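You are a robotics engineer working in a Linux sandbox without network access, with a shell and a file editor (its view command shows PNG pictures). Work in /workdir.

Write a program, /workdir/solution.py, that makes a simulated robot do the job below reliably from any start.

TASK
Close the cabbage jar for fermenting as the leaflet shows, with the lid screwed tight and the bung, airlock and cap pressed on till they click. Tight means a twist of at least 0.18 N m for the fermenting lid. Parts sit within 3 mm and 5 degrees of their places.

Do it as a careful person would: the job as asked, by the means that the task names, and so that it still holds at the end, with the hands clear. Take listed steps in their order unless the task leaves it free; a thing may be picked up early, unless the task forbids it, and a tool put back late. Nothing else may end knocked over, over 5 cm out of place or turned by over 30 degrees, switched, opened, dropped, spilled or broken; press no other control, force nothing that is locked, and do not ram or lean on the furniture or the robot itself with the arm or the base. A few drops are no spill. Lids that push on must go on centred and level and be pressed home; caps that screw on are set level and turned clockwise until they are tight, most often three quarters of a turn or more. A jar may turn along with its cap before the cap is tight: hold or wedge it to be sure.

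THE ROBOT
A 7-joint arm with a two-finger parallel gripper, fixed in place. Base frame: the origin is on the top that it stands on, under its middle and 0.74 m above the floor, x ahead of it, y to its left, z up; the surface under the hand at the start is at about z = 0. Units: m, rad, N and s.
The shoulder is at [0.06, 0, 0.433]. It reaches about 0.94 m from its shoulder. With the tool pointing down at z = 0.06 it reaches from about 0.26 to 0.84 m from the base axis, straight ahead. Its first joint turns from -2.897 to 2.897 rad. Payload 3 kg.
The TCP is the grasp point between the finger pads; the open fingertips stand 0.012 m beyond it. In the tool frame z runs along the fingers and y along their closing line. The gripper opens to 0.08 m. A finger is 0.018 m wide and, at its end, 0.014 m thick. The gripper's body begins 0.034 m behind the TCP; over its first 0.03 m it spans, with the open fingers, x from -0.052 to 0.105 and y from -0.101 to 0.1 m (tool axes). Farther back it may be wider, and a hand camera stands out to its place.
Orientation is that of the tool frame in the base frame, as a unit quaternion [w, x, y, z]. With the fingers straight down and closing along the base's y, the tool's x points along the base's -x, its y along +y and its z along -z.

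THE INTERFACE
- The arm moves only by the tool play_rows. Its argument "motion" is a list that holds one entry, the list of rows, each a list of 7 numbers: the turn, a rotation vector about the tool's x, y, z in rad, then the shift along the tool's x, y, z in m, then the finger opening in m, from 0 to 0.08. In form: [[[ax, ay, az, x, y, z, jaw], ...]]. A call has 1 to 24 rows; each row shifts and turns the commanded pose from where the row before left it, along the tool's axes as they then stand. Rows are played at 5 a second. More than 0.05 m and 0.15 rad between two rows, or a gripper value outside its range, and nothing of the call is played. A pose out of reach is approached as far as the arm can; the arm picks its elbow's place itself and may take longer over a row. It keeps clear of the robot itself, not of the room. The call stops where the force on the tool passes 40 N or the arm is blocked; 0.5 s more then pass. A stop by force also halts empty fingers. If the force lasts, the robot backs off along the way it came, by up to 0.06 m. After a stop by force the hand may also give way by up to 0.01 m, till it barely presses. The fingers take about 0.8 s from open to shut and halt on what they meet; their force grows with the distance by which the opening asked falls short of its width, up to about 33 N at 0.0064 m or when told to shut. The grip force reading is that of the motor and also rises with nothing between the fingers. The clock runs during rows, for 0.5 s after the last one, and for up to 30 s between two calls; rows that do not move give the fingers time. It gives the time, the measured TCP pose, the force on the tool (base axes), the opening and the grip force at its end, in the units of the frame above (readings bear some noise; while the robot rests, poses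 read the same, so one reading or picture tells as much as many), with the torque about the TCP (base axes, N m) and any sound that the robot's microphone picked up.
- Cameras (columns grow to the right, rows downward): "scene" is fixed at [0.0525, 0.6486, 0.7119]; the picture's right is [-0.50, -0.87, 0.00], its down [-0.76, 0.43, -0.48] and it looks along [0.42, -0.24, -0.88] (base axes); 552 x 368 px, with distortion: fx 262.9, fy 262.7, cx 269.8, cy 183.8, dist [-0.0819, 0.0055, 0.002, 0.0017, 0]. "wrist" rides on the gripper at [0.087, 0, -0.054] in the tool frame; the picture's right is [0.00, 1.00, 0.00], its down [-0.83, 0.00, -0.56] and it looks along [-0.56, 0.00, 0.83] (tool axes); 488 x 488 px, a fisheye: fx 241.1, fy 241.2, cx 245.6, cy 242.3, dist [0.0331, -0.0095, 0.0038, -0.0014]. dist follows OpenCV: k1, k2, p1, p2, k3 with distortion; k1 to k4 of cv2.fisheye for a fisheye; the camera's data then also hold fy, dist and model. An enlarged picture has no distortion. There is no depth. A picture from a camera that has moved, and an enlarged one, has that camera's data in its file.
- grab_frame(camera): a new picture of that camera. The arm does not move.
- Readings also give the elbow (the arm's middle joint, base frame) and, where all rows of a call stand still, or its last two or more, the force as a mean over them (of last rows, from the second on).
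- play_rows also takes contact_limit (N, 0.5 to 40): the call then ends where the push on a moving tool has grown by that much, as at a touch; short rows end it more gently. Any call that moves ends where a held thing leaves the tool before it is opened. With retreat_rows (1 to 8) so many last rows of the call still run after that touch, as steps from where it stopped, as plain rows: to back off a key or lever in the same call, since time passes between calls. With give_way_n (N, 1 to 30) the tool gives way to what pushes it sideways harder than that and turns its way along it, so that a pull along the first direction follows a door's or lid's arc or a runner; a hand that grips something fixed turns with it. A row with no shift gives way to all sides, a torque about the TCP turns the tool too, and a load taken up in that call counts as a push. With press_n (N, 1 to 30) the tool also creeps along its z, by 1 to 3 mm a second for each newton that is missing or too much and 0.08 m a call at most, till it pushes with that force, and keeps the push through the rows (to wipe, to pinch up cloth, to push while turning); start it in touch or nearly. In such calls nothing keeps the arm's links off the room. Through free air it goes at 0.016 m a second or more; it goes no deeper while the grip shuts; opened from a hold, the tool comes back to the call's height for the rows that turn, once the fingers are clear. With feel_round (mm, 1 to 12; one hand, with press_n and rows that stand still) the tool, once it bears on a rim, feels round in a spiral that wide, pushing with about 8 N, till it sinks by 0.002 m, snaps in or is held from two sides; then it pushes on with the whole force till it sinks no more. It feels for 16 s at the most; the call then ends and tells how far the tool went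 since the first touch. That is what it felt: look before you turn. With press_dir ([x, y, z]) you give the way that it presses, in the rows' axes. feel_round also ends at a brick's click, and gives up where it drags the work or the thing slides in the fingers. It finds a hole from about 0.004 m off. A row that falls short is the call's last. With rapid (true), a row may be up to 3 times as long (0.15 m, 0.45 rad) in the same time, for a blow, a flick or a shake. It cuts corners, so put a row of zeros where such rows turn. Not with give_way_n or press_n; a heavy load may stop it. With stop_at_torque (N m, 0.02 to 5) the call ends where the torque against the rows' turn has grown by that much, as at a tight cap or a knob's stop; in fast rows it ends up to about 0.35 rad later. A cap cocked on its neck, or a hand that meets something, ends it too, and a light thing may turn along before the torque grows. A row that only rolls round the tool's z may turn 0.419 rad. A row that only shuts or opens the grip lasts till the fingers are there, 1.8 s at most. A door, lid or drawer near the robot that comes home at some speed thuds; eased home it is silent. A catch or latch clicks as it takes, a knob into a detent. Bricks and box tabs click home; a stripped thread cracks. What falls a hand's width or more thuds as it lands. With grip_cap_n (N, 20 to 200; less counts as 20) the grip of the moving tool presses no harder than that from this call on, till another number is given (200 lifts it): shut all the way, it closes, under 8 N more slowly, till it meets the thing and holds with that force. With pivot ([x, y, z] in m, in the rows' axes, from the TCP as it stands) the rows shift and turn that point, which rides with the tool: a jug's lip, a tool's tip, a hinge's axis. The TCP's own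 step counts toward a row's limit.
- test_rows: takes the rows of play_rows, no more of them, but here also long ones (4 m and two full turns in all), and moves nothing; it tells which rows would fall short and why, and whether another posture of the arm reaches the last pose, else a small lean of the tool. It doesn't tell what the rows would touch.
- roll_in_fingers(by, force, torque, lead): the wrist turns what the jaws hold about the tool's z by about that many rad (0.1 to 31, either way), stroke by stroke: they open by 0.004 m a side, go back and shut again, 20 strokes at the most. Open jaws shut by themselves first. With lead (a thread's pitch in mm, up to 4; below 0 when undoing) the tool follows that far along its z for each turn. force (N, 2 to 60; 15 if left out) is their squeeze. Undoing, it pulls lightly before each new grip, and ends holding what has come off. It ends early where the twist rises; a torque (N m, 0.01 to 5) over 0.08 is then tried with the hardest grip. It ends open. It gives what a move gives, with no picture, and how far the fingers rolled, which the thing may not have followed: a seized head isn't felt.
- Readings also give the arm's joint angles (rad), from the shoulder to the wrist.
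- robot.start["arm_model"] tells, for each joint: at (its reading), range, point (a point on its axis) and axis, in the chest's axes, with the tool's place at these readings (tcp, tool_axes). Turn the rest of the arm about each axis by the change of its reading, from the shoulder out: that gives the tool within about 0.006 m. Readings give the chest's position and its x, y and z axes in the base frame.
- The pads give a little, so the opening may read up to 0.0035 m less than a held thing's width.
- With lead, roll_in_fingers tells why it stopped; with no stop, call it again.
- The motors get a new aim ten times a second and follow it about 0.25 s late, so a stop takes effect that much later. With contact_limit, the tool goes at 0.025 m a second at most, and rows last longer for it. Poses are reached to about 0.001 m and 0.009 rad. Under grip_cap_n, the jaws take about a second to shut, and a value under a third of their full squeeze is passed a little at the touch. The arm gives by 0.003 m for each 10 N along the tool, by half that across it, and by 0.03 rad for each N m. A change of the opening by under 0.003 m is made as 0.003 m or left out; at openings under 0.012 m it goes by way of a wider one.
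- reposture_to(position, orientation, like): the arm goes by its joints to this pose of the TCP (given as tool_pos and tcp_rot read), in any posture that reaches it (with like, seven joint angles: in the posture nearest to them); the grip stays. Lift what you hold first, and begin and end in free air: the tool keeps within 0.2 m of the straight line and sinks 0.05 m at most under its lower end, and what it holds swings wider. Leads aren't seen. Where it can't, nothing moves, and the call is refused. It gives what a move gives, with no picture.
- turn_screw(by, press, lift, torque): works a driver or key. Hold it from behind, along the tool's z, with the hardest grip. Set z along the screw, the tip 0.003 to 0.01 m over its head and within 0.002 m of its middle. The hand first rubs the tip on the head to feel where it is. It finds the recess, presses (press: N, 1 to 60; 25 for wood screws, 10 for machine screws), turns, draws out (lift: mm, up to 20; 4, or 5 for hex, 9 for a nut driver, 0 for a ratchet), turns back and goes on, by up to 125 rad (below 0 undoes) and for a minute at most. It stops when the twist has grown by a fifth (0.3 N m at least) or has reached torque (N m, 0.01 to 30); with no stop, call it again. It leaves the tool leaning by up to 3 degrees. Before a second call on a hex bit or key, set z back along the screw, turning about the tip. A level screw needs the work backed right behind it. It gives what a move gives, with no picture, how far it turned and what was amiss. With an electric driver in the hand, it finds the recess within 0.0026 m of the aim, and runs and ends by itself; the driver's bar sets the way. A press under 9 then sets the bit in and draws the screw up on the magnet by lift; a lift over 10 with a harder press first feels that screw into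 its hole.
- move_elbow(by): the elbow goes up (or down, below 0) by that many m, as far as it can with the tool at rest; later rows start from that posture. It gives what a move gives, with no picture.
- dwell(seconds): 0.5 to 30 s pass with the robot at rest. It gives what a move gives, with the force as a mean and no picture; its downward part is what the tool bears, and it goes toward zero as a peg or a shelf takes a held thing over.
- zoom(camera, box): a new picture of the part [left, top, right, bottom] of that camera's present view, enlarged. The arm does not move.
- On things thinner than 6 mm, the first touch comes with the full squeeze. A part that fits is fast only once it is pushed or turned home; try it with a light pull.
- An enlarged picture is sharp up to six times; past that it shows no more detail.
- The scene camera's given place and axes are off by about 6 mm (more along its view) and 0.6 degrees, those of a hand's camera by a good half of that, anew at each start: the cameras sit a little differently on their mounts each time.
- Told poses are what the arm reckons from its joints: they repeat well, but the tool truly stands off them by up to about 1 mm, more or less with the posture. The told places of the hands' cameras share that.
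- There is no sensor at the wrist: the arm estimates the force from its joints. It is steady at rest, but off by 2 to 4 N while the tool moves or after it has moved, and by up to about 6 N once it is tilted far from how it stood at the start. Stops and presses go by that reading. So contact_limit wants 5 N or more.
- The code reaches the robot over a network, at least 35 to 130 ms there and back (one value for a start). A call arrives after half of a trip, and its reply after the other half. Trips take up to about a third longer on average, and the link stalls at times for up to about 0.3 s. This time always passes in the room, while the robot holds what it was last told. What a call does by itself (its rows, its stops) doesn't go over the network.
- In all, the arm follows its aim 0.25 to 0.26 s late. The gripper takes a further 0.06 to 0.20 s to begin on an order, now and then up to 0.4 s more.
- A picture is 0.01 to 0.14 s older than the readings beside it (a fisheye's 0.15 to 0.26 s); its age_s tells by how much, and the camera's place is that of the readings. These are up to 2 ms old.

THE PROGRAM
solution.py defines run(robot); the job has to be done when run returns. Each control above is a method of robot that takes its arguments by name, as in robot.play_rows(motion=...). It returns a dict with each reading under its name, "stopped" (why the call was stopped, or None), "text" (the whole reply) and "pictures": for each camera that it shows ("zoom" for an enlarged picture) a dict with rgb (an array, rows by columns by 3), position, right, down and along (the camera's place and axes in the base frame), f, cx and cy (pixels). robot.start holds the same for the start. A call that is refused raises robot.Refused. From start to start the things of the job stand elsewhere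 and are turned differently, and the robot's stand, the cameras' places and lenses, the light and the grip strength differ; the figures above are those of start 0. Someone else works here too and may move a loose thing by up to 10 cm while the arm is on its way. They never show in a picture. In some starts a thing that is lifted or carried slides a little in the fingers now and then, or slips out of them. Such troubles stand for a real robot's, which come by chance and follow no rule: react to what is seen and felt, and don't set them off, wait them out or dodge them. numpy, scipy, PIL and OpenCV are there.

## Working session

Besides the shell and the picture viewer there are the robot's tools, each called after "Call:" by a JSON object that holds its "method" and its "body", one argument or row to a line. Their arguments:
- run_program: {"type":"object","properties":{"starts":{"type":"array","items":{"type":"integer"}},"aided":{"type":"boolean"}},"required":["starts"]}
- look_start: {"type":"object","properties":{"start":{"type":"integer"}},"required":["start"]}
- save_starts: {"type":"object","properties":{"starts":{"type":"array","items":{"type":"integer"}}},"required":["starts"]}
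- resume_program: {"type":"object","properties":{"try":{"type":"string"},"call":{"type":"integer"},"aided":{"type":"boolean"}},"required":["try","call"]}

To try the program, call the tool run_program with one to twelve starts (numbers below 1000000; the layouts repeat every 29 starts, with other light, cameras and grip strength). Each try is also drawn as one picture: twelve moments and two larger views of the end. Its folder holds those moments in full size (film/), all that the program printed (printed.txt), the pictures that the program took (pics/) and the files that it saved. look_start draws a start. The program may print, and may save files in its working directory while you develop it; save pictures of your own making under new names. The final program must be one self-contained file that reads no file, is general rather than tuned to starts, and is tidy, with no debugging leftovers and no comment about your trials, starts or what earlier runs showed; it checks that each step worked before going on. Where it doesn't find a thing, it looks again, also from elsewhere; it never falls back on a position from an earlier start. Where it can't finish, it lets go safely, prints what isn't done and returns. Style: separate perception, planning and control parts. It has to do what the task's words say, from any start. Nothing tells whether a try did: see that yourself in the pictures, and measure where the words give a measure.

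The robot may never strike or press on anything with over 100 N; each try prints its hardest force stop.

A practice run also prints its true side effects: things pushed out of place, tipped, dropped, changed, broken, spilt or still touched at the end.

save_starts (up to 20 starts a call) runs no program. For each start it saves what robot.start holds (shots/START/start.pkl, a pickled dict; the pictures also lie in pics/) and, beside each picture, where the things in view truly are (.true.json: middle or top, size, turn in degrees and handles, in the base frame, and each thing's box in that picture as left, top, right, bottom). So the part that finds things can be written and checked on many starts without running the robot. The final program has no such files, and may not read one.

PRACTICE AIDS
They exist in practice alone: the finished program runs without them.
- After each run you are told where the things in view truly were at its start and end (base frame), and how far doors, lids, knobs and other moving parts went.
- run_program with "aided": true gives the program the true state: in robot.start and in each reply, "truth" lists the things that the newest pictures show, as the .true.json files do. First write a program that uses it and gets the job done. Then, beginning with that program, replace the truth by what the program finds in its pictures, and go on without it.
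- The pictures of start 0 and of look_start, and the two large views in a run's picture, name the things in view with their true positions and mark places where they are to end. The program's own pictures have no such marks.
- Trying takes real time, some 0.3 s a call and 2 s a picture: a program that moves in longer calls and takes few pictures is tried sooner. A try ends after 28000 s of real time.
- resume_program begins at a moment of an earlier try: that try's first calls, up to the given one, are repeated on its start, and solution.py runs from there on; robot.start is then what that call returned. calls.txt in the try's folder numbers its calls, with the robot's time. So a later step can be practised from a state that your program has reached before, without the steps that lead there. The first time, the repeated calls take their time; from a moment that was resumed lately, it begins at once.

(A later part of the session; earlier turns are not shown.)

```bash
cd /workdir; cat src/31_plan.py
```

```text
@dataclass
class Route:
    """A way down to a goal at one orientation: from top, at carrying height, by way of near."""
    goal: Pose
    lead: np.ndarray            # from the goal to near
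    opening: float              # of the fingers
    cost: float = 0.0
    twist: float = 0.0          # the hand can turn this far clockwise about the upright at the goal
    direct: bool = True         # a part taken this way can go on the jar without a new grip
    gap: float = 0.0            # between the hand at the goal and the nearest obstacle
    rise: np.ndarray = None     # from near to top
    path: np.ndarray = None     # the joint angles at each of the stations

    @property
    def near(self):
        return self.goal + self.lead

    def stations(self):
        """Poses along the way, from the far end of the twist up to the top."""
        angles = np.linspace(self.twist, 0, 1 + int(2.2 * abs(self.twist)))[:-1]
        return ([self.goal.turned(-Z * angle) for angle in angles]
                + [self.goal + self.lead * share for share in (0, 0.33, 0.67, 1)]
                + [self.near + self.rise * share for share in (0.15, 0.3, 0.5, 0.75, 1)])


@functools.lru_cache
def hand_points(opening):
    return np.concatenate([solid.skin(0.012) for solid in HAND_BODY]
                          + [solid.skin(0.005) for solid in fingers(opening)])


def load_points(part, hold):
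    """Points on a held part, in the tool frame; hold is the tool's pose in the part's frame."""
    return hold.local(np.concatenate([solid.skin(0.008) for solid in part.shape.solids]))


def clearance(points, solids):
    """The least distance from some points to some solids, counted up to 0.05."""
    middle = (points.min(0) + points.max(0)) / 2
    reach = norm(points - middle).max() + 0.05
    return min([0.05] + [solid.distance(points).min() for solid in solids if solid.distance(middle) < reach])


def slant_of(hold):
    """The tilt of the hand on a part that stands upright; positive with the camera lifted."""
    return np.arctan2(hold.R[2, 0], -hold.R[2, 2])


def fingertip_drop(tilt):
    return 0.012 * np.cos(tilt) + 0.009 * abs(np.sin(tilt))


def hand_drop(tilt):
    """How far below the TCP the lowest point of the tilted hand is."""
    x, _, z = hand_points(0.08).T
    return (np.multiply.outer(np.cos(tilt), z) - np.multiply.outer(np.sin(tilt), x)).max(-1)


YAWS = np.arange(24) * np.pi / 12
TILTS = (0.0, 0.1, -0.1, 0.2, -0.2, 0.3, -0.3, 0.4, -0.4, 0.52, -0.52, 0.7, -0.7, 0.85, 1.0)
RELEASE_TILTS = np.arange(-0.7, 1.41, 0.02)
# The lowest heights of the TCP at which both hand and wrist stay off the table.
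RELEASE_HEIGHTS = np.maximum(hand_drop(RELEASE_TILTS) + 0.003, 0.1 - WRIST * np.cos(RELEASE_TILTS))


def grip_height(part, tilt):
    """How far above the foot of an upright part the TCP takes it."""
    return max(part.grip, part.floor + fingertip_drop(tilt) + 0.001)


@functools.lru_cache
def standing_grips(part):
    """Grips on an upright part: the tool's pose in the part's frame, the opening on the way, and a cost."""
    return [(Pose(R=turn(Z * yaw)) @ Pose((0, offset, grip_height(part, tilt)), hand_down(0.0, tilt)),
             part.width + 0.016, 0.8 * abs(tilt))
            for yaw, tilt, offset in itertools.product(YAWS, TILTS, {part.offset, -part.offset})]


@functools.lru_cache
def any_grips(part, lean, fine=False):
    """The same for a part at any lean; best across its axis, else askew. The fine choice is for tight corners."""
    yaws = np.arange(72) * np.pi / 36 if fine else YAWS
    tilts = np.arange(-0.5, 1.35, 0.1) if fine else (-0.52, -0.43, -0.35, -0.18, 0, 0.18, 0.35, 0.6, 0.7, 0.8, 0.9, 1)
    pose, grips = part.resting(np.zeros(3), lean), []
    skin = pose @ np.concatenate([solid.skin(0.002) for solid in part.shape.solids])
    heights = (part.grip, 0.67 * part.height, 0.5 * part.height, 0.15 * part.height)
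    shifts = (0, 0.004, -0.004) if fine else (0,)
    for yaw, tilt, along, shift, offset in itertools.product(yaws, tilts, heights, shifts, {part.offset, -part.offset}):
        skew = abs(np.sin(yaw) * np.sin(lean))
        if skew > 0.1 and (tilt > 0.65 or along == part.grip) and not fine:
            continue
        tool = Pose(pose @ (Z * along) + shift * heading(yaw), hand_down(yaw, tilt)) @ Pose(Y * offset)
        lowest = hand_drop(tilt) + 0.0035 + 0.021 * (part is AIRLOCK and skew > 0.9)
        tool = tool.at_height(max(tool.p[2], lowest))
        x, y, z = tool.local(skin).T
        between = y[(abs(x) < 0.01) & (z < 0.013) & (abs(y) < 0.05)]
        on_pads = y[(abs(x) < 0.008) & (abs(z) < 0.007) & (abs(y) < 0.05)]
        if len(on_pads) and 0.9 * part.width < np.ptp(between) < min(0.071, np.ptp(on_pads) / 0.85 + 0.001):
            grips.append((pose.inverse() @ tool @ Pose(Y * (between.min() + between.max()) / 2),
                          round(min(np.ptp(between) + 0.015, 0.08), 3),
                          0.4 * abs(tilt) + 2.5 * skew ** 2 + 20 * abs(along - 0.65 * part.height) + 80 * abs(shift)))
    return grips


@dataclass
class Release:
    """How a held part is let go on the table."""
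    rank: int       # of the rest that it then takes, among the part's rests
    risk: float     # 0 if it is set right into that rest, 1 if it only just falls into it
    tilt: float     # of the hand
    height: float   # of the TCP


def best_release(part, hold):
    """The release that brings a held part into the best rest that the tilt of the hand allows."""
    up = np.stack([np.sin(RELEASE_TILTS), 0 * RELEASE_TILTS, -np.cos(RELEASE_TILTS)], 1)
    held = hold.inverse()
    leans = np.arccos(np.clip(up @ held.axis, -1, 1))
    touching = part.foot_height(leans) - up @ held.p
    heights = np.maximum(touching, RELEASE_HEIGHTS)
    for rank, (lean, tolerance) in enumerate(part.rests):
        risks = (abs(leans - lean) / tolerance) ** 2 + ((heights - touching) / 0.012) ** 2
        i = (risks + 0.01 * abs(RELEASE_TILTS)).argmin()
        if risks[i] < 1 or rank == len(part.rests) - 1:
            return Release(rank, risks[i], RELEASE_TILTS[i], heights[i])


def settled(part, pose):
    """The pose that a part comes to rest in when it is let go."""
    lean, _ = min(part.rests, key=lambda rest: abs(pose.lean - rest[0]) / rest[1])
    return part.resting(flat(part.middle(pose)), lean, bearing(pose.axis) * (not is_round(lean)))


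class Planner:
    """Chooses how the hand gets to things without touching anything else."""

    CARRY_HEIGHT = 0.33    # clears everything on the table
    CLUTTER_HEIGHT = 0.14  # only the leaflet and the jar stand higher
    LEAST_GAP = 0.002
    SHOULDER_ROOM = 0.285  # the wrist stays this far from the shoulder
    NEW_GRIP_COST = 2.5

    def __init__(self, kinematics, world):
        self.kinematics, self.world = kinematics, world
        self.jar_routes = {}  # the best route to the jar for each kind of hold
        self.mishaps = []  # goals of routes on which something went wrong

    def routes(self, wishes, avoid, graze=(), load=np.zeros((0, 3))):
        """Yields the routes among wishes that the arm can take, best first.

        Hand and load keep well clear of the solids in avoid; the hand may pass close to graze.
        """
        doubt, passed = self.world.table.doubt_reader(), []
        for route in wishes:
            points = route.goal @ hand_points(route.opening)
            if points[:, 2].min() < self.LEAST_GAP or clearance(points, graze) < self.LEAST_GAP / 2:
                continue
            route.gap = clearance(points, avoid)
            if route.gap >= self.LEAST_GAP:
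                route.cost += 0.016 / (route.gap + 0.003) + 6 * doubt(points).mean()
                route.cost += sum(np.all(np.less(route.goal.gap(goal), (0.04, 0.6))) for goal in self.mishaps)
                passed += self._rises(route, np.r_[hand_points(route.opening), load])
        waiting = []
        for route in self._reachable(passed):
            while waiting and waiting[0].cost <= route.cost:
                yield waiting.pop(0)
            hand, gap = hand_points(route.opening), self._arm_gap(route.path, [*avoid, *graze])
            if gap > 0 and all(clearance(pose @ np.r_[hand, load], avoid) >= self.LEAST_GAP
                               and clearance(pose @ hand, graze) >= self.LEAST_GAP / 2 for pose in route.stations()):
                route.cost += 200 * max(0, 0.01 - gap)
                route.cost += 60 * max(0, -self._arm_gap(self.kinematics.drifted(route.path), STAND))
                bisect.insort(waiting, route, key=lambda route: route.cost)
        yield from waiting

    def _rises(self, route, points):
        """The route with its ways up to carrying height, out or in to where the wrist is at ease."""
        lift = self.CARRY_HEIGHT - (route.near @ points)[:, 2].min()
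        if lift <= 0:
            return [replace(route, rise=np.zeros(3))]
        wrist = flat(route.near.p - WRIST * route.near.axis - self.kinematics.foot)
        shift = np.clip(norm(wrist), 0.345, 0.74) - norm(wrist)
        ways = [(1, 0)] + [(1.8, 0), (2.2, 0.8), (2.2, -0.8)] * bool(shift > 0.03)
        return [replace(route, cost=route.cost + 0.2 * (stretch - 1),
                        rise=Z * lift + stretch * shift * heading(bearing(wrist) + swing)) for stretch, swing in ways]

    def _reachable(self, routes):
        """The routes that some posture can follow all the way, best first."""
        if not routes:
            return []
        swivels = np.repeat((0.0, 0.7, -0.7), len(routes))
        stations = [route.stations() for route in routes] * 3
        places = np.array([[pose.p for pose in poses] for poses in stations])
        axes = np.array([[pose.R for pose in poses] for poses in stations])
        postures = np.zeros((*places.shape[:2], 7))
        alive = np.arange(len(places))
        q = self.kinematics.seeds(places[:, 0], axes[:, 0], swivels)
        for k in range(places.shape[1]):
            solved, reached = self.kinematics.solve(places[alive, k], axes[alive, k], q, 25 if k else 40)
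            reached &= (abs(solved - q).max(1) < 0.8) | (k == 0)
            alive, q = alive[reached], solved[reached]
            postures[alive, k] = q
        found = []
        for i in alive:
            route, path = routes[i % len(routes)], self.kinematics.facing_forward(postures[i])
            slack = self.kinematics.slack(path).min()
            if slack > 0.03:
                cost = route.cost + 0.06 / min(slack, 0.5) + 0.4 * abs(path[:, 2]).max()
                cost += 3 * self.kinematics.winds_up(path)
                found.append(replace(route, cost=cost, path=path))
        return sorted(found, key=lambda route: route.cost)

    def _arm_gap(self, postures, solids):
        """How far the elbow, forearm and wrist keep from some solids, the table and the shoulder."""
        joints, axes, tcp, tool = self.kinematics.chain(postures)
        elbow, wrist, flange = joints[:, 3], joints[:, 4], joints[:, 6]
        solids = [solid for solid in solids if solid not in PEDESTAL]
        balls = [(elbow + share * (wrist - elbow), 0.085) for share in (0.25, 0.5, 0.75, 1)]
        balls += [(joints[:, 2], 0.11), (elbow, 0.11)]
        balls += [(wrist + 0.085 * axes[:, 5] - back * axes[:, 4], 0.068) for back in (0, 0.1)]
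        balls += [(flange - back * axes[:, 6], 0.055) for back in (0.06, 0.12)]
        gaps = [np.minimum(distance(solids, centres), centres[:, 2]).min() - radius for centres, radius in balls]
        return min(*gaps, norm(tcp - WRIST * tool[:, :, 2] - joints[:, 0]).min() - self.SHOULDER_ROOM)

    def _gaps(self, posture, points):
        """The room around some points of the tool, and that around the arm."""
        points, solids = self.kinematics.pose(posture) @ points, self.world.screens()
        room = min(clearance(points, solids), points[:, 2].min() - self.CLUTTER_HEIGHT)
        return np.array([room, self._arm_gap(posture, solids)])

    def _passes(self, start, end, points, needed):
        """Whether the needed gaps are kept on the way from one posture to another."""
        way = np.linspace(start, end, 3 + int(abs(end - start).max() / 0.06))
        return all((self._gaps(q, points) > needed).all() for first in range(4) for q in way[first::4])

    def crossing(self, old, new, points):
        """The lowest stations of two routes between which the hand can swing over directly, counted from the top."""
        exits, entries = ([k for k in range(-5, 0) if self._gaps(route.path[k], points)[0] > 0.045]
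                          for route in (old, new))
        pairs = sorted(itertools.product(exits, entries),
                       key=lambda pair: old.stations()[pair[0]].p[2] + new.stations()[pair[1]].p[2])
        return next(((i, k) for i, k in pairs if self._passes(old.path[i], new.path[k], points, (0.038, 0))), (-1, -1))

    def _ways(self, start, end):
        """Chains of postures from one to another: straight, over a higher or wider point, or with the arm unfolded."""
        yield start, end
        here, middle, there = (self.kinematics.pose(q) for q in np.linspace(start, end, 3))
        height, outward = max(here.p[2], there.p[2]), unit(flat(middle.p - self.kinematics.foot))
        vias = [(middle.at_height(height + lift) + outward * shift, (start + end) / 2)
                for lift, shift in ((0.04, 0), (0.04, 0.1), (0.04, -0.1), (0.14, 0.05), (0.1, 0.2))]
        for pose, seed in vias + [(here.at_height(height), start)]:
            via, reached = self.kinematics.solve(pose.p, pose.R, seed)
            if reached[0]:
                yield start, via[0], end
        for swing in (0, 0.6, -0.6):
            yield start, self.kinematics.unfolded(start, swing), self.kinematics.unfolded(end, swing), end

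    def transit(self, start, end, points):
        """Hops (pose, posture) from one posture to another that keep the arm and points of the tool clear."""
        gaps = np.min([(0.045, 0.01), self._gaps(start, points), self._gaps(end, points)], 0)
        needed = np.minimum(gaps, 0.7 * gaps) - (0, 0.015)
        for way in self._ways(start, end):
            legs = list(zip(way, way[1:]))
            if all(self._passes(*leg, points, needed) for leg in legs):
                hops = [q for a, b in legs for q in np.linspace(a, b, 2 + int(abs(b - a)[:6].max() / 1.1))[1:]]
                return [(self.kinematics.pose(q), q) for q in hops]
        return None

    def _outlooks(self, wishes):
        """Routes to poses from which to take a picture, given as (pose, cost)."""
        routes = [Route(pose, np.zeros(3), 0.08, cost) for pose, cost in wishes]
        return self.routes(routes, self.world.obstacles() + self.world.jar())

    def over_table(self, azimuth, radius, inward=False):
        """Outlooks over a stretch of the table, looking away from the robot or back at it."""
        yaw, tilt = (azimuth + 0.5, -0.1) if inward else (azimuth + np.pi, 0.22)
        place = self.kinematics.foot + Z * 0.4
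        return self._outlooks([(Pose(place + heading(azimuth) * (radius + shift), hand_down(yaw + swing, tilt)),
                                10 * abs(shift) + abs(swing))
                               for shift in (0, 0.08, -0.06) for swing in (0, -1.0)])

    def over_jar(self, side):
        """Outlooks that see the jar across a corner of its holder; side counts quarter turns."""
        away = flat(self.world.holder.p - self.kinematics.foot)
        corner = bearing(self.world.holder.R[:, 0]) + np.pi / 4
        corner += np.pi / 2 * np.round(wrap(bearing(-away) + 0.1 - corner) / (np.pi / 2))
        place = self.world.holder.p + Z * (self.CARRY_HEIGHT + 0.013)
        return self._outlooks([(Pose(place + unit(away) * shift, hand_down(corner + side * np.pi / 2)), 12 * shift)
                               for shift in np.arange(0, 0.17, 0.02)])

    def to_jar(self, part, hold):
        """Routes that bring a held part to its seat."""
        seat = self.world.seat(part) + Z * part.drop
        lead = Z * (part.mouth + 0.016 - seat.p[2])
        for twist in part.twist:
            wishes = [Route(seat @ Pose(R=turn(Z * yaw)) @ hold, lead, part.width + part.ease, twist=twist)
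                      for yaw in YAWS]
            yield from self.routes(wishes, self.world.obstacles(but=part), self.world.jar(), load_points(part, hold))

    def to_part(self, part, pose, regrips=np.inf):
        """Routes to grip a loose part, best those that let it go straight on the jar.
        Grips that would need more than the given number of new grips are left out."""
        grips = any_grips(part, round(pose.lean, 3)) if pose.lean > 0.3 else standing_grips(part)
        rated = [(grip, self._hold_cost(part, grip[0])) for grip in grips]
        return self._to_grips(part, pose, [entry for entry in rated if entry[1] < self.NEW_GRIP_COST * (regrips + 1)])

    def to_cornered(self, part, pose):
        """Routes to any grip that gets a part out of a tight corner."""
        grips = any_grips(part, round(pose.lean, 3), fine=True)
        yield from self._to_grips(part, pose, [(grip, self._regrip_cost(part, grip[0])) for grip in grips])

    def _to_grips(self, part, pose, rated_grips):
        wishes, screens = [], self.world.screens()
        for (hold, opening, cost), hold_cost in rated_grips:
            goal = pose @ hold
            route = Route(goal, -0.055 * goal.axis, opening, cost + hold_cost, direct=hold_cost < self.NEW_GRIP_COST)
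            eye = route.near @ CAMERA.p
            route.cost += 1.5 * any(solid.hides(part.middle(pose), eye) for solid in screens)
            wishes.append(route)
        avoid, graze = self.world.obstacles(but=part), part.shape.at(pose)
        (graze if part.spot(pose)[2] > 0.12 else avoid).extend(self.world.jar())
        return self.routes(wishes, avoid, graze)

    @staticmethod
    def _kind(part, hold):
        return part, round(slant_of(hold), 2), *(hold.p @ hold.R * (1, 0, 1)).round(3)

    def rule_out(self, part, hold):
        """Notes that the arm found no way to the jar with this kind of hold."""
        self.jar_routes[self._kind(part, hold)] = None

    def _hold_cost(self, part, hold):
        """How awkward it is to get a part on the jar when it is held this way."""
        off_best = abs(slant_of(hold) - part.slant)
        if abs(hold.R[2, 1]) < 0.05 and off_best < (0.25 if part.slant else 0.45) and hold.p[2] > part.grip - 0.002:
            kind = self._kind(part, hold)
            if kind not in self.jar_routes:
                self.jar_routes[kind] = next(self.to_jar(part, hold), None)
            if self.jar_routes[kind]:
                return min(4 * off_best + 0.5 * self.jar_routes[kind].cost, self.NEW_GRIP_COST - 0.5)
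        return self._regrip_cost(part, hold)

    def _regrip_cost(self, part, hold):
        release = best_release(part, hold)
        return self.NEW_GRIP_COST * (1 + release.rank + 0.8 * release.risk)

    def to_fitted(self, part, pose):
        """Routes to take a new grip from above on a part that stands on the jar."""
        lead = Z * max(0.045, part.mouth + 0.016 - part.seat)
        for twist in part.twist:
            wishes = [Route(pose @ hold, lead, part.width + part.ease, 5 * cost, twist)
                      for hold, _, cost in standing_grips(part) if hold.lean > np.pi - 0.45]
            yield from self.routes(wishes, self.world.obstacles(but=part), self.world.jar())

    def to_table(self, part, hold, opening):
        """Routes that set a held part down on bare wood, as nearly upright as can be,
        at a place where it can then be gripped better."""
        release, others = best_release(part, hold), self.world.obstacles(but=part) + self.world.jar()
        spots = np.array([flat(self.world.holder.p) + reach * heading(yaw)
                          for reach in (0.17, 0.22, 0.27, 0.32) for yaw in YAWS])
        room = np.minimum(self.world.table.room(spots) + 0.03, distance(others, spots + Z * 0.02))
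        costs = 8 * abs(norm(spots - self.kinematics.foot) - 0.5) - 20 * np.minimum(room, 0.14)
        for spot in spots[[i for i in np.argsort(costs) if room[i] > part.radius + 0.04][:6]]:
            goals = [Pose(spot + Z * release.height, hand_down(yaw, release.tilt)) for yaw in YAWS]
            goals = [goal + flat(spot - part.middle(goal @ hold.inverse())) for goal in goals]
            wishes, found = [Route(goal, 0.015 * Z - 0.04 * goal.axis, opening) for goal in goals], []
            for route in self.routes(wishes, others, (), load_points(part, hold)):
                rest = settled(part, route.goal @ hold.inverse())
                if all(route.goal is not other.goal for other, _ in found):
                    found.append((route, next(self.to_part(part, rest, release.rank), None)))
                if is_round(rest.lean):
                    break
            found = [(route.cost + again.cost, route) for route, again in found if again]
            yield from (route for _, route in sorted(found, key=lambda entry: entry[0])[:3])
```

```bash
cd /workdir; cat src/50_job.py
```

```text
@dataclass
class Load:
    """What the fingers hold."""
    part: Part
    hold: Pose      # the tool's pose in the part's frame
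    origin: Route   # by which it was taken
    width: float    # the opening as it read when the grip was taken


class Handler:
    """Moves the hand about, finds loose parts, picks them up and puts them down."""

    def __init__(self, robot):
        self.arm, self.world = Arm(robot), World()
        self.eyes = Eyes(self.arm)
        self.planner = Planner(Kinematics(robot.start), self.world)
        self.route = None
        self.load = None

    def enter(self, routes):
        """Goes over to the first route that the robot confirms, and returns that route."""
        refused = []
        for route in routes:
            traits = np.r_[route.path[-1], route.twist]
            if all(abs(traits - other).max() > 0.25 for other in refused):
                if self.cross_to(route):
                    return route
                refused.append(traits)
                if len(refused) == 10:
                    break
        raise NoWay("the hand finds no clear way")

    def cross_to(self, route):
        """Goes from the present route to the upper stretch of another. A load goes no higher than it has to.
        Returns whether the hand got there, and can follow the rest of the route."""
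        points, stations = hand_points(round(self.arm.opening, 2)), (-1, -1)
        if self.load:
            points = np.r_[points, load_points(self.load.part, self.load.hold)]
            stations = self.planner.crossing(self.route, route, points) if self.route else stations
        note("route", route, stations)
        self.leave(stations[0])
        hops = self.planner.transit(self.arm.joints, route.path[stations[1]], points)
        if not hops or not all(self.arm.jump(*hop) for hop in hops):
            return False
        return not route.lead.any() or self.arm.can_follow(route.stations()[stations[1] - 1::-1])

    def descend(self, route):
        self.route = route
        if not self.load:
            self.arm.jaw = route.opening
        self.arm.move(route.near + 0.15 * route.rise)
        self.arm.move(route.near, step=0.012)

    def lift(self):
        """Goes back up the last stretch of the present route. A part that sticks on the jar is left there."""
        here, route, load = self.arm.pose, self.route, self.load
        below_near = route.near.p[2] - here.p[2]
        if load and here.p[2] > 0.1 and below_near > 0.006:
            self.arm.move(here + 0.006 * Z, step=0.002)
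            if self.arm.pull > 9:
                self.arm.move(here, step=0.002)
                self.let_go(route.opening)
                raise Trouble(f"the {load.part.name} sticks on the jar")
        if below_near > 0.002:
            self.arm.move(here + route.lead * below_near / route.lead[2], step=0.015)

    def leave(self, station=-1):
        """Goes back up the present route, from wherever on it the hand is, to its top or another station."""
        if self.route:
            self.lift()
            self.arm.move(Pose(self.route.stations()[station].p, self.arm.pose.R))
            self.route = None

    def wanted(self):
        return [part for part in PARTS
                if part not in self.world.fitted and not (self.load and self.load.part is part)]

    def look_from(self, routes):
        """A wide view from the best of some outlooks, as a list; empty if none can be reached."""
        try:
            self.enter(routes)
        except NoWay:
            return []
        return [self.eyes.wide()]

    def seek(self, part):
        """The pose of a loose part; if that is not known, looks from more and more places."""
        azimuth = bearing(self.world.last_seen.get(part, self.world.holder).p - self.planner.kinematics.foot)
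        outlooks = [(0, 0.42, False), (0, 0.42, True), (0.5, 0.6, False), (-0.5, 0.6, False)]
        outlooks += [(swing, 0.42, inward) for swing in (0.7, -0.7, 1.4, -1.4, -2.1) for inward in (True, False)]
        views = []
        for swing, radius, inward in outlooks:
            if part not in self.world.loose:
                views = views[-1:] + self.look_from(self.planner.over_table(azimuth + swing, radius, inward))
                self.world.study(views, self.wanted())
        if part not in self.world.loose:
            raise Trouble(f"the {part.name} is nowhere to be seen")
        return self.world.loose[part]

    def take(self, part):
        """Picks a part up. Returns whether it is held so that it can go on the jar."""
        for _ in range(6):
            pose = self.seek(part)
            routes = itertools.chain(self.planner.to_part(part, pose), self.planner.to_cornered(part, pose))
            try:
                route = self.enter(routes)
            except NoWay:
                self.world.forget(part)
                raise
            if self.world.study([self.eyes.wide()], self.wanted()):
                continue
            self.descend(route)
            seen = self.world.look_again(self.eyes.close(part.middle(pose), part.shape.size / 2 + 0.03), part)
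            if seen:
                hold = pose.inverse() @ route.goal
                shift, angle = route.goal.gap(seen @ hold)
                note("correction", shift, angle, route.gap)
                if shift + 0.1 * angle < min(0.008, 0.001 + route.gap / 2):
                    self.route = replace(route, goal=seen @ hold)
                    self.close_on(part, seen)
                    del self.world.loose[part]
                    self.lift()
                    return route.direct
        raise Trouble(f"the {part.name} is never where it was last seen")

    def close_on(self, part, pose):
        """Goes down the last stretch of the present route and shuts the fingers on a part."""
        route = self.route
        self.arm.move(route.goal + 0.6 * route.lead, step=0.012)
        if any(self.arm.feel(route.goal + share * route.lead, 9) for share in (0.15, 0)):
            raise Trouble(f"the hand touched something on its way to the {part.name}")
        self.arm.grip(part.squeeze)
        note("gripped", part.name, self.arm.opening, self.arm.reading["grasp_force"], self.arm.pose.p - route.goal.p)
        give = 0.007 if part is BUNG else 0.0045
        if not part.width - give < self.arm.opening < route.opening - 0.003:
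            raise Trouble(f"the fingers shut to {1000 * self.arm.opening:.0f} mm, which is not the {part.name}")
        self.load = Load(part, pose.inverse() @ route.goal, route, self.arm.opening)

    def see_hold(self, gripped=True):
        """How the part sits between the fingers now, or None if it does not show there."""
        part, hold = self.load.part, self.load.hold
        view = self.eyes.close(part.middle(self.arm.pose @ hold.inverse()), part.shape.size / 2 + 0.025)
        return find_in_hand(view, part, hold, gripped)

    def check_hold(self):
        hold = self.see_hold()
        if hold is None:
            raise Trouble(f"the {self.load.part.name} does not show between the fingers")
        self.load.hold = hold

    def still_holds(self):
        """A slip that the robot told of is checked by eye: a lightly held part can set off a false alarm."""
        return (self.load and self.arm.opening > self.load.width - 0.002
                and (not self.arm.slipped or self.see_hold()))

    def let_go(self, opening):
        self.arm.grip(opening)
        self.load = None

    def put_down(self):
        """Sets the held part down where it is easy to take again, or else where it came from."""
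        load = self.load
        try:
            route = self.enter(self.planner.to_table(load.part, load.hold, load.origin.opening))
        except NoWay:
            route = self.enter([load.origin])
        self.descend(route)
        if not self.arm.feel(route.goal + 0.004 * Z, 6):
            self.arm.feel(route.goal + 0.0005 * -Z, 6, step=0.001)
        rest = settled(load.part, route.goal @ load.hold.inverse())
        self.world.loose[load.part] = self.world.last_seen[load.part] = rest
        self.let_go(route.opening)
        self.leave()


# ======================================================================================
# The job
# ======================================================================================

class Job(Handler):
    """Builds the jar up part by part."""

    ATTEMPTS = 6
    NUDGES = [0.00055 * np.sqrt(k) * heading(2.4 * k) for k in range(10)]

    def survey(self):
        """Finds the jar, sets the hand camera right on its holder, and looks over the table."""
        foot, views = self.planner.kinematics.foot, [self.eyes.first["wrist"]]
        fit = find_holder(views[0]) or find_holder(self.eyes.first["scene"])
        azimuth = bearing(self.arm.pose.p - foot)
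        for stop in sorted(np.arange(-2.1, 2.2, 0.6), key=lambda angle: abs(angle - azimuth)):
            if not fit:
                fit = best([find_holder(view) for view in self.look_from(self.planner.over_table(stop, 0.42))], 0)
        if not fit:
            raise Trouble("the jar is nowhere to be seen")
        self.world.holder = fit.pose
        azimuth = bearing(fit.pose.p - foot)
        for swing, radius in ((0.9, 0.42), (0.4, 0.55), (-1.5, 0.38), (-0.85, 0.42), (-0.2, 0.42)):
            views += self.look_from(self.planner.over_table(azimuth + swing, radius))
        fit = best([find_holder(view) for view in views[-2:]], 0) or fit
        self.world.holder = fit.pose
        for _ in range(2):
            close = self.jar_views((1, 0, -1), self.world.holder.p + 0.04 * Z, 0.13)
            holder = calibrate(self.world.holder, close, views)
            if holder:
                self.world.holder = holder
                self.world.see_neck(close[::2])
                note("holder", holder, self.eyes.cameras["wrist"].error)
                self.world.study(views, PARTS)
                return
        raise Trouble("the views of the jar's holder do not agree")

    def jar_views(self, sides, point, radius):
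        views = []
        for side in sides:
            self.enter(self.planner.over_jar(side))
            views.append(self.eyes.close(point, radius))
        return views

    def fetch(self, part):
        for _ in range(6):
            if self.take(part):
                return
            self.put_down()
        raise Trouble(f"there is no grip on the {part.name} that fits the jar")

    def insert(self, part):
        """Lowers the held part on to its seat; where it sticks, tries again a little to the side.
        The bung goes in more easily at some turns than at others, so it is also turned between tries."""
        try:
            route = self.enter(self.planner.to_jar(part, self.load.hold))
        except NoWay:
            self.planner.rule_out(part, self.load.hold)
            raise
        seated = route.goal @ self.load.hold.inverse()
        self.descend(route)
        self.arm.clicked = False
        for nudge, swing in zip(self.NUDGES, itertools.cycle((0.0, np.pi / 4 * (part is BUNG)))):
            self.check_hold()
            self.route = replace(route, goal=(seated + nudge) @ self.load.hold)
            if self.lower(part, seated.turned(Z * swing) + nudge):
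                self.world.fitted[part] = seated
                return
            self.lift()
        raise Trouble(f"the {part.name} does not go on")

    def lower(self, part, pose):
        """Brings the held part down to a pose, slowly enough not to jolt the jar. Returns whether it got there.

        The bung first finds its hole in the soft grip, and is then gripped hard and pressed in.
        """
        hold, above = self.load.hold, part.mouth - pose.p[2]
        goal = pose @ hold
        self.arm.move(goal + Z * (above + 0.011))
        if self.arm.pose.gap(goal)[1] < 0.012:
            goal = Pose(pose.p, self.arm.pose.R @ hold.R.T) @ hold
        for gap in (0.008, 0.005, 0.0025):
            self.arm.move(goal + Z * (above + gap))
        note("at mouth", (self.arm.pose.p - goal.p) * 1000, (self.arm.pose @ hold.inverse()).lean)

        def arrived():
            note("lowered", (self.arm.pose.p - goal.p) * 1000, self.arm.reading["wrist_force"], self.arm.clicked)
            return self.arm.clicked or self.arm.pose.p[2] - goal.p[2] < part.play

        if part is BUNG:
            self.arm.feel(goal + Z * (above - 0.003), 10, step=0.0005)
            self.push_bung(goal.p[2] + 0.0008)
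            return arrived()
        for _ in range(2):
            self.arm.feel(goal, 6, step=0.001)
            if arrived():
                if part in (DISC, WEIGHT):
                    self.arm.settle(goal.at_height(self.arm.pose.p[2]))
                return True
        return False

    def take_fitted(self, part):
        """Takes a new grip from above on a part that is on the jar."""
        pose = self.world.fitted[part]
        self.descend(self.enter(self.planner.to_fitted(part, pose)))
        self.close_on(part, pose)

    def turned(self):
        """How far the hand has turned clockwise from the goal of its route."""
        middle = self.route.twist / 2
        return middle + wrap(bearing(self.route.goal.R[:, 0]) - bearing(self.arm.pose.R[:, 0]) - middle)

    def arc(self, angle, step, rise=0.0, pitch=0.0):
        """Poses about the held part's axis, from the present turn of the hand to the given one.
        They begin higher by rise, and sink by pitch for each full turn."""
        start, goal = self.turned(), self.route.goal.at_height(self.arm.pose.p[2] + rise)
        return [goal.turned(-Z * stop, (goal @ self.load.hold.inverse()).p) + Z * pitch * (start - stop) / (2 * np.pi)
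                for stop in np.linspace(start, angle, 2 + int(abs(angle - start) / step))[1:]]

    def even_hold(self):
        """The present hold, as it would be had the part not slid in the fingers."""
        return Pose(Z * grip_height(self.load.part, slant_of(self.load.hold)), self.load.hold.R)

    def grip_again(self, squeeze):
        """Opens the fingers, turns back to where the twist began, and shuts them evenly on the part."""
        load = self.load
        self.arm.grip(load.part.width + 0.016)
        self.arm.sweep(self.arc(0.0, 0.14, rise=0.003))
        seen = self.see_hold(gripped=False)
        if seen is None:
            raise Trouble(f"the {load.part.name} does not show on the jar")
        load.hold = self.even_hold()
        self.route.goal = Pose(self.arm.pose @ seen.inverse().p, self.route.goal.R @ load.hold.R.T) @ load.hold
        self.arm.settle(self.route.goal)
        note("settled", self.route.goal.local(self.arm.pose.p) * 1000)
        self.arm.grip(squeeze)
        note("gripped again", self.route.goal.local(self.arm.pose.p) * 1000, self.arm.opening, self.arm.reading["grasp_force"], self.arm.reading["wrist_force"])
        if abs(self.arm.opening - load.part.width) > 0.0045:
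            raise Trouble(f"the fingers missed the {load.part.name}")

    def screw_tight(self):
        """Turns the lid until the torque stops it, and stops it again as soon as it is turned on."""
        was_hard, stopped, total = False, "", 0.0
        while total < 16:
            slid = self.load.hold.gap(self.even_hold())[0] > 0.0025
            if slid or self.turned() > self.route.twist - 0.2 or (stopped and not was_hard):
                self.grip_again(LID.squeeze)
            start, (step, torque) = self.turned(), (0.04, 0.5) if was_hard else (0.1, 0.4)
            rise = np.clip(-(self.arm.pull + 3) * self.arm.GIVE / 2, -0.001, 0.001)
            end = min(start + 23.5 * step, self.route.twist)
            stopped = self.arm.twist(self.arc(end, step, rise, THREAD_PITCH), torque)
            angle, height = self.turned() - start, (self.arm.pose @ self.load.hold.inverse()).p[2] - LID.seat
            note("twist", angle, stopped[:40], height * 1000, self.arm.reading["torque"], self.arm.reading["wrist_force"], self.arm.opening)
            if "torque" in stopped and was_hard and angle < 0.35:
                if height > 0.003:
                    raise Trouble("the lid jams before it is down")
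                return
            was_hard, total = "torque" in stopped, total + max(angle, 0.3)
        raise Trouble("the lid turns without getting tight")

    def press(self, forces, floor=0.0):
        """Presses with each force in turn, until there is a click, the hand is down at floor, or it skids aside."""
        start = self.arm.pose.p
        for force in forces:
            self.arm.press(force)
            note("pressed", force, (self.arm.pose.p - self.route.goal.p) * 1000, self.arm.reading["wrist_force"], self.arm.clicked)
            if self.arm.clicked or self.arm.pose.p[2] < floor or norm(flat(self.arm.pose.p - start)) > 0.0025:
                break
        self.arm.ease_off()
        note("eased", (self.arm.pose.p - self.route.goal.p) * 1000, self.arm.reading["wrist_force"])

    def push_bung(self, floor=0.0):
        """Grips the bung hard and slides it down its hole, with too little force to jolt the jar."""
        self.arm.grip(0.0)
        if not self.arm.clicked:
            self.press((10, 15, 20, 20), floor)

    def press_home(self, part):
        if part is BUNG:
            self.turn_to_click(part)
        if not self.arm.clicked:
            self.press((10, 15, 20, 25, 30))
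        if not self.arm.clicked:
            raise Trouble(f"the {part.name} does not click")

    def turn_to_click(self, part):
        """Turns a part in its seat. The grip is light, so that its snap does not jolt what lies in the jar."""
        stroke = np.linspace(0, self.route.twist, 1 + int(abs(self.route.twist) / 0.2))[1:]
        for angle in itertools.islice(itertools.cycle(stroke), 12):
            if self.arm.clicked:
                return
            if angle == stroke[0]:
                self.grip_again(part.width - 0.0018)
            self.arm.sweep(self.arc(angle, 0.11))
            note("turned", angle, (self.arm.pose.p - self.route.goal.p) * 1000, self.arm.reading["wrist_force"], self.arm.reading["grasp_force"], self.arm.clicked)
        self.grip_again(0.0)

    def inspect(self, part):
        """Looks at the jar from two sides, and notes whether and where it carries the part."""
        self.world.fitted.pop(part, None)
        seat = self.world.seat(part)
        views = self.jar_views((1, -1), part.middle(seat), part.shape.size / 2 + 0.035)
        if part in (DISC, WEIGHT):
            self.world.see_neck(views)
        pose = find_on_jar(views, part, seat)
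        if pose:
            self.world.fitted[part] = pose.at_height(max(pose.p[2], part.seat))

    def set_right(self, part):
        """Takes hold of a part that is on the jar already, and brings it to its seat if it is not there."""
        pose, seat, centred = self.world.fitted[part], self.world.seat(part), self.world.centred(part)
        self.take_fitted(part)
        if part in (DISC, WEIGHT) and pose.p[2] < seat.p[2] + part.play:
            self.arm.settle(self.route.goal + flat(seat.p - pose.p))
        elif not centred:
            del self.world.fitted[part]
            self.insert(part)
        elif part is BUNG:
            self.push_bung()

    def put_on(self, part):
        """One attempt at a step of the leaflet."""
        if part in self.world.fitted:
            self.set_right(part)
        else:
            self.fetch(part)
            self.insert(part)
            if part is AIRLOCK and not self.arm.clicked:
                self.let_go(part.width + part.ease)
                self.take_fitted(part)
        if part is LID:
            self.screw_tight()
        elif part in SNAP_FITS:
            self.press_home(part)
        self.let_go(part.width + part.ease)
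        self.inspect(part)
        if not self.is_home(part):
            raise Trouble(f"the {part.name} does not sit right on the jar")

    def is_home(self, part):
        return part in self.world.fitted and (self.arm.clicked if part in SNAP_FITS else self.world.seated(part))

    def clear_hand(self, part):
        """Gets the hand empty and up after a mishap."""
        if part not in self.world.fitted and self.still_holds():
            self.put_down()
            self.world.study([self.eyes.wide()], [part])
        else:
            if self.load:
                self.world.last_seen[part] = Pose(self.arm.pose.p)
            self.let_go(max(self.arm.jaw, part.width + part.ease))
            self.leave()

    def recover(self, part):
        """Notes where a mishap came, clears the hand, and finds out if the part is on the jar."""
        at_jar = norm(flat(self.arm.pose.p - self.world.holder.p)) < 0.1
        if self.route:
            self.planner.mishaps.append(self.route.goal)
        self.clear_hand(part)
        if at_jar and part not in self.world.loose:
            self.inspect(part)

    def complete(self, part):
        self.arm.clicked = False
        for attempt in range(self.ATTEMPTS):
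            try:
                if attempt:
                    self.recover(part)
                if part is LID or not self.is_home(part):
                    self.put_on(part)
                return
            except Trouble as trouble:
                print(f"{part.name}: {trouble}")
        raise Trouble(f"the {part.name} could not be put on")

    def give_up(self, part):
        """Leaves the hand empty and clear of everything, as far as that can be done."""
        for _ in range(2):
            try:
                self.clear_hand(part)
                return
            except Trouble as trouble:
                print(f"While letting go: {trouble}")


def run(robot):
    job, todo = Job(robot), list(PARTS)
    try:
        job.survey()
        while todo:
            note("=====", todo[0].name)
            job.complete(todo[0])
            todo.pop(0)
        print("The jar is closed.")
    except Trouble as trouble:
        print(f"Stopped: {trouble}. Not done: {', '.join(part.name for part in todo)}.")
        job.give_up(todo[0])
```

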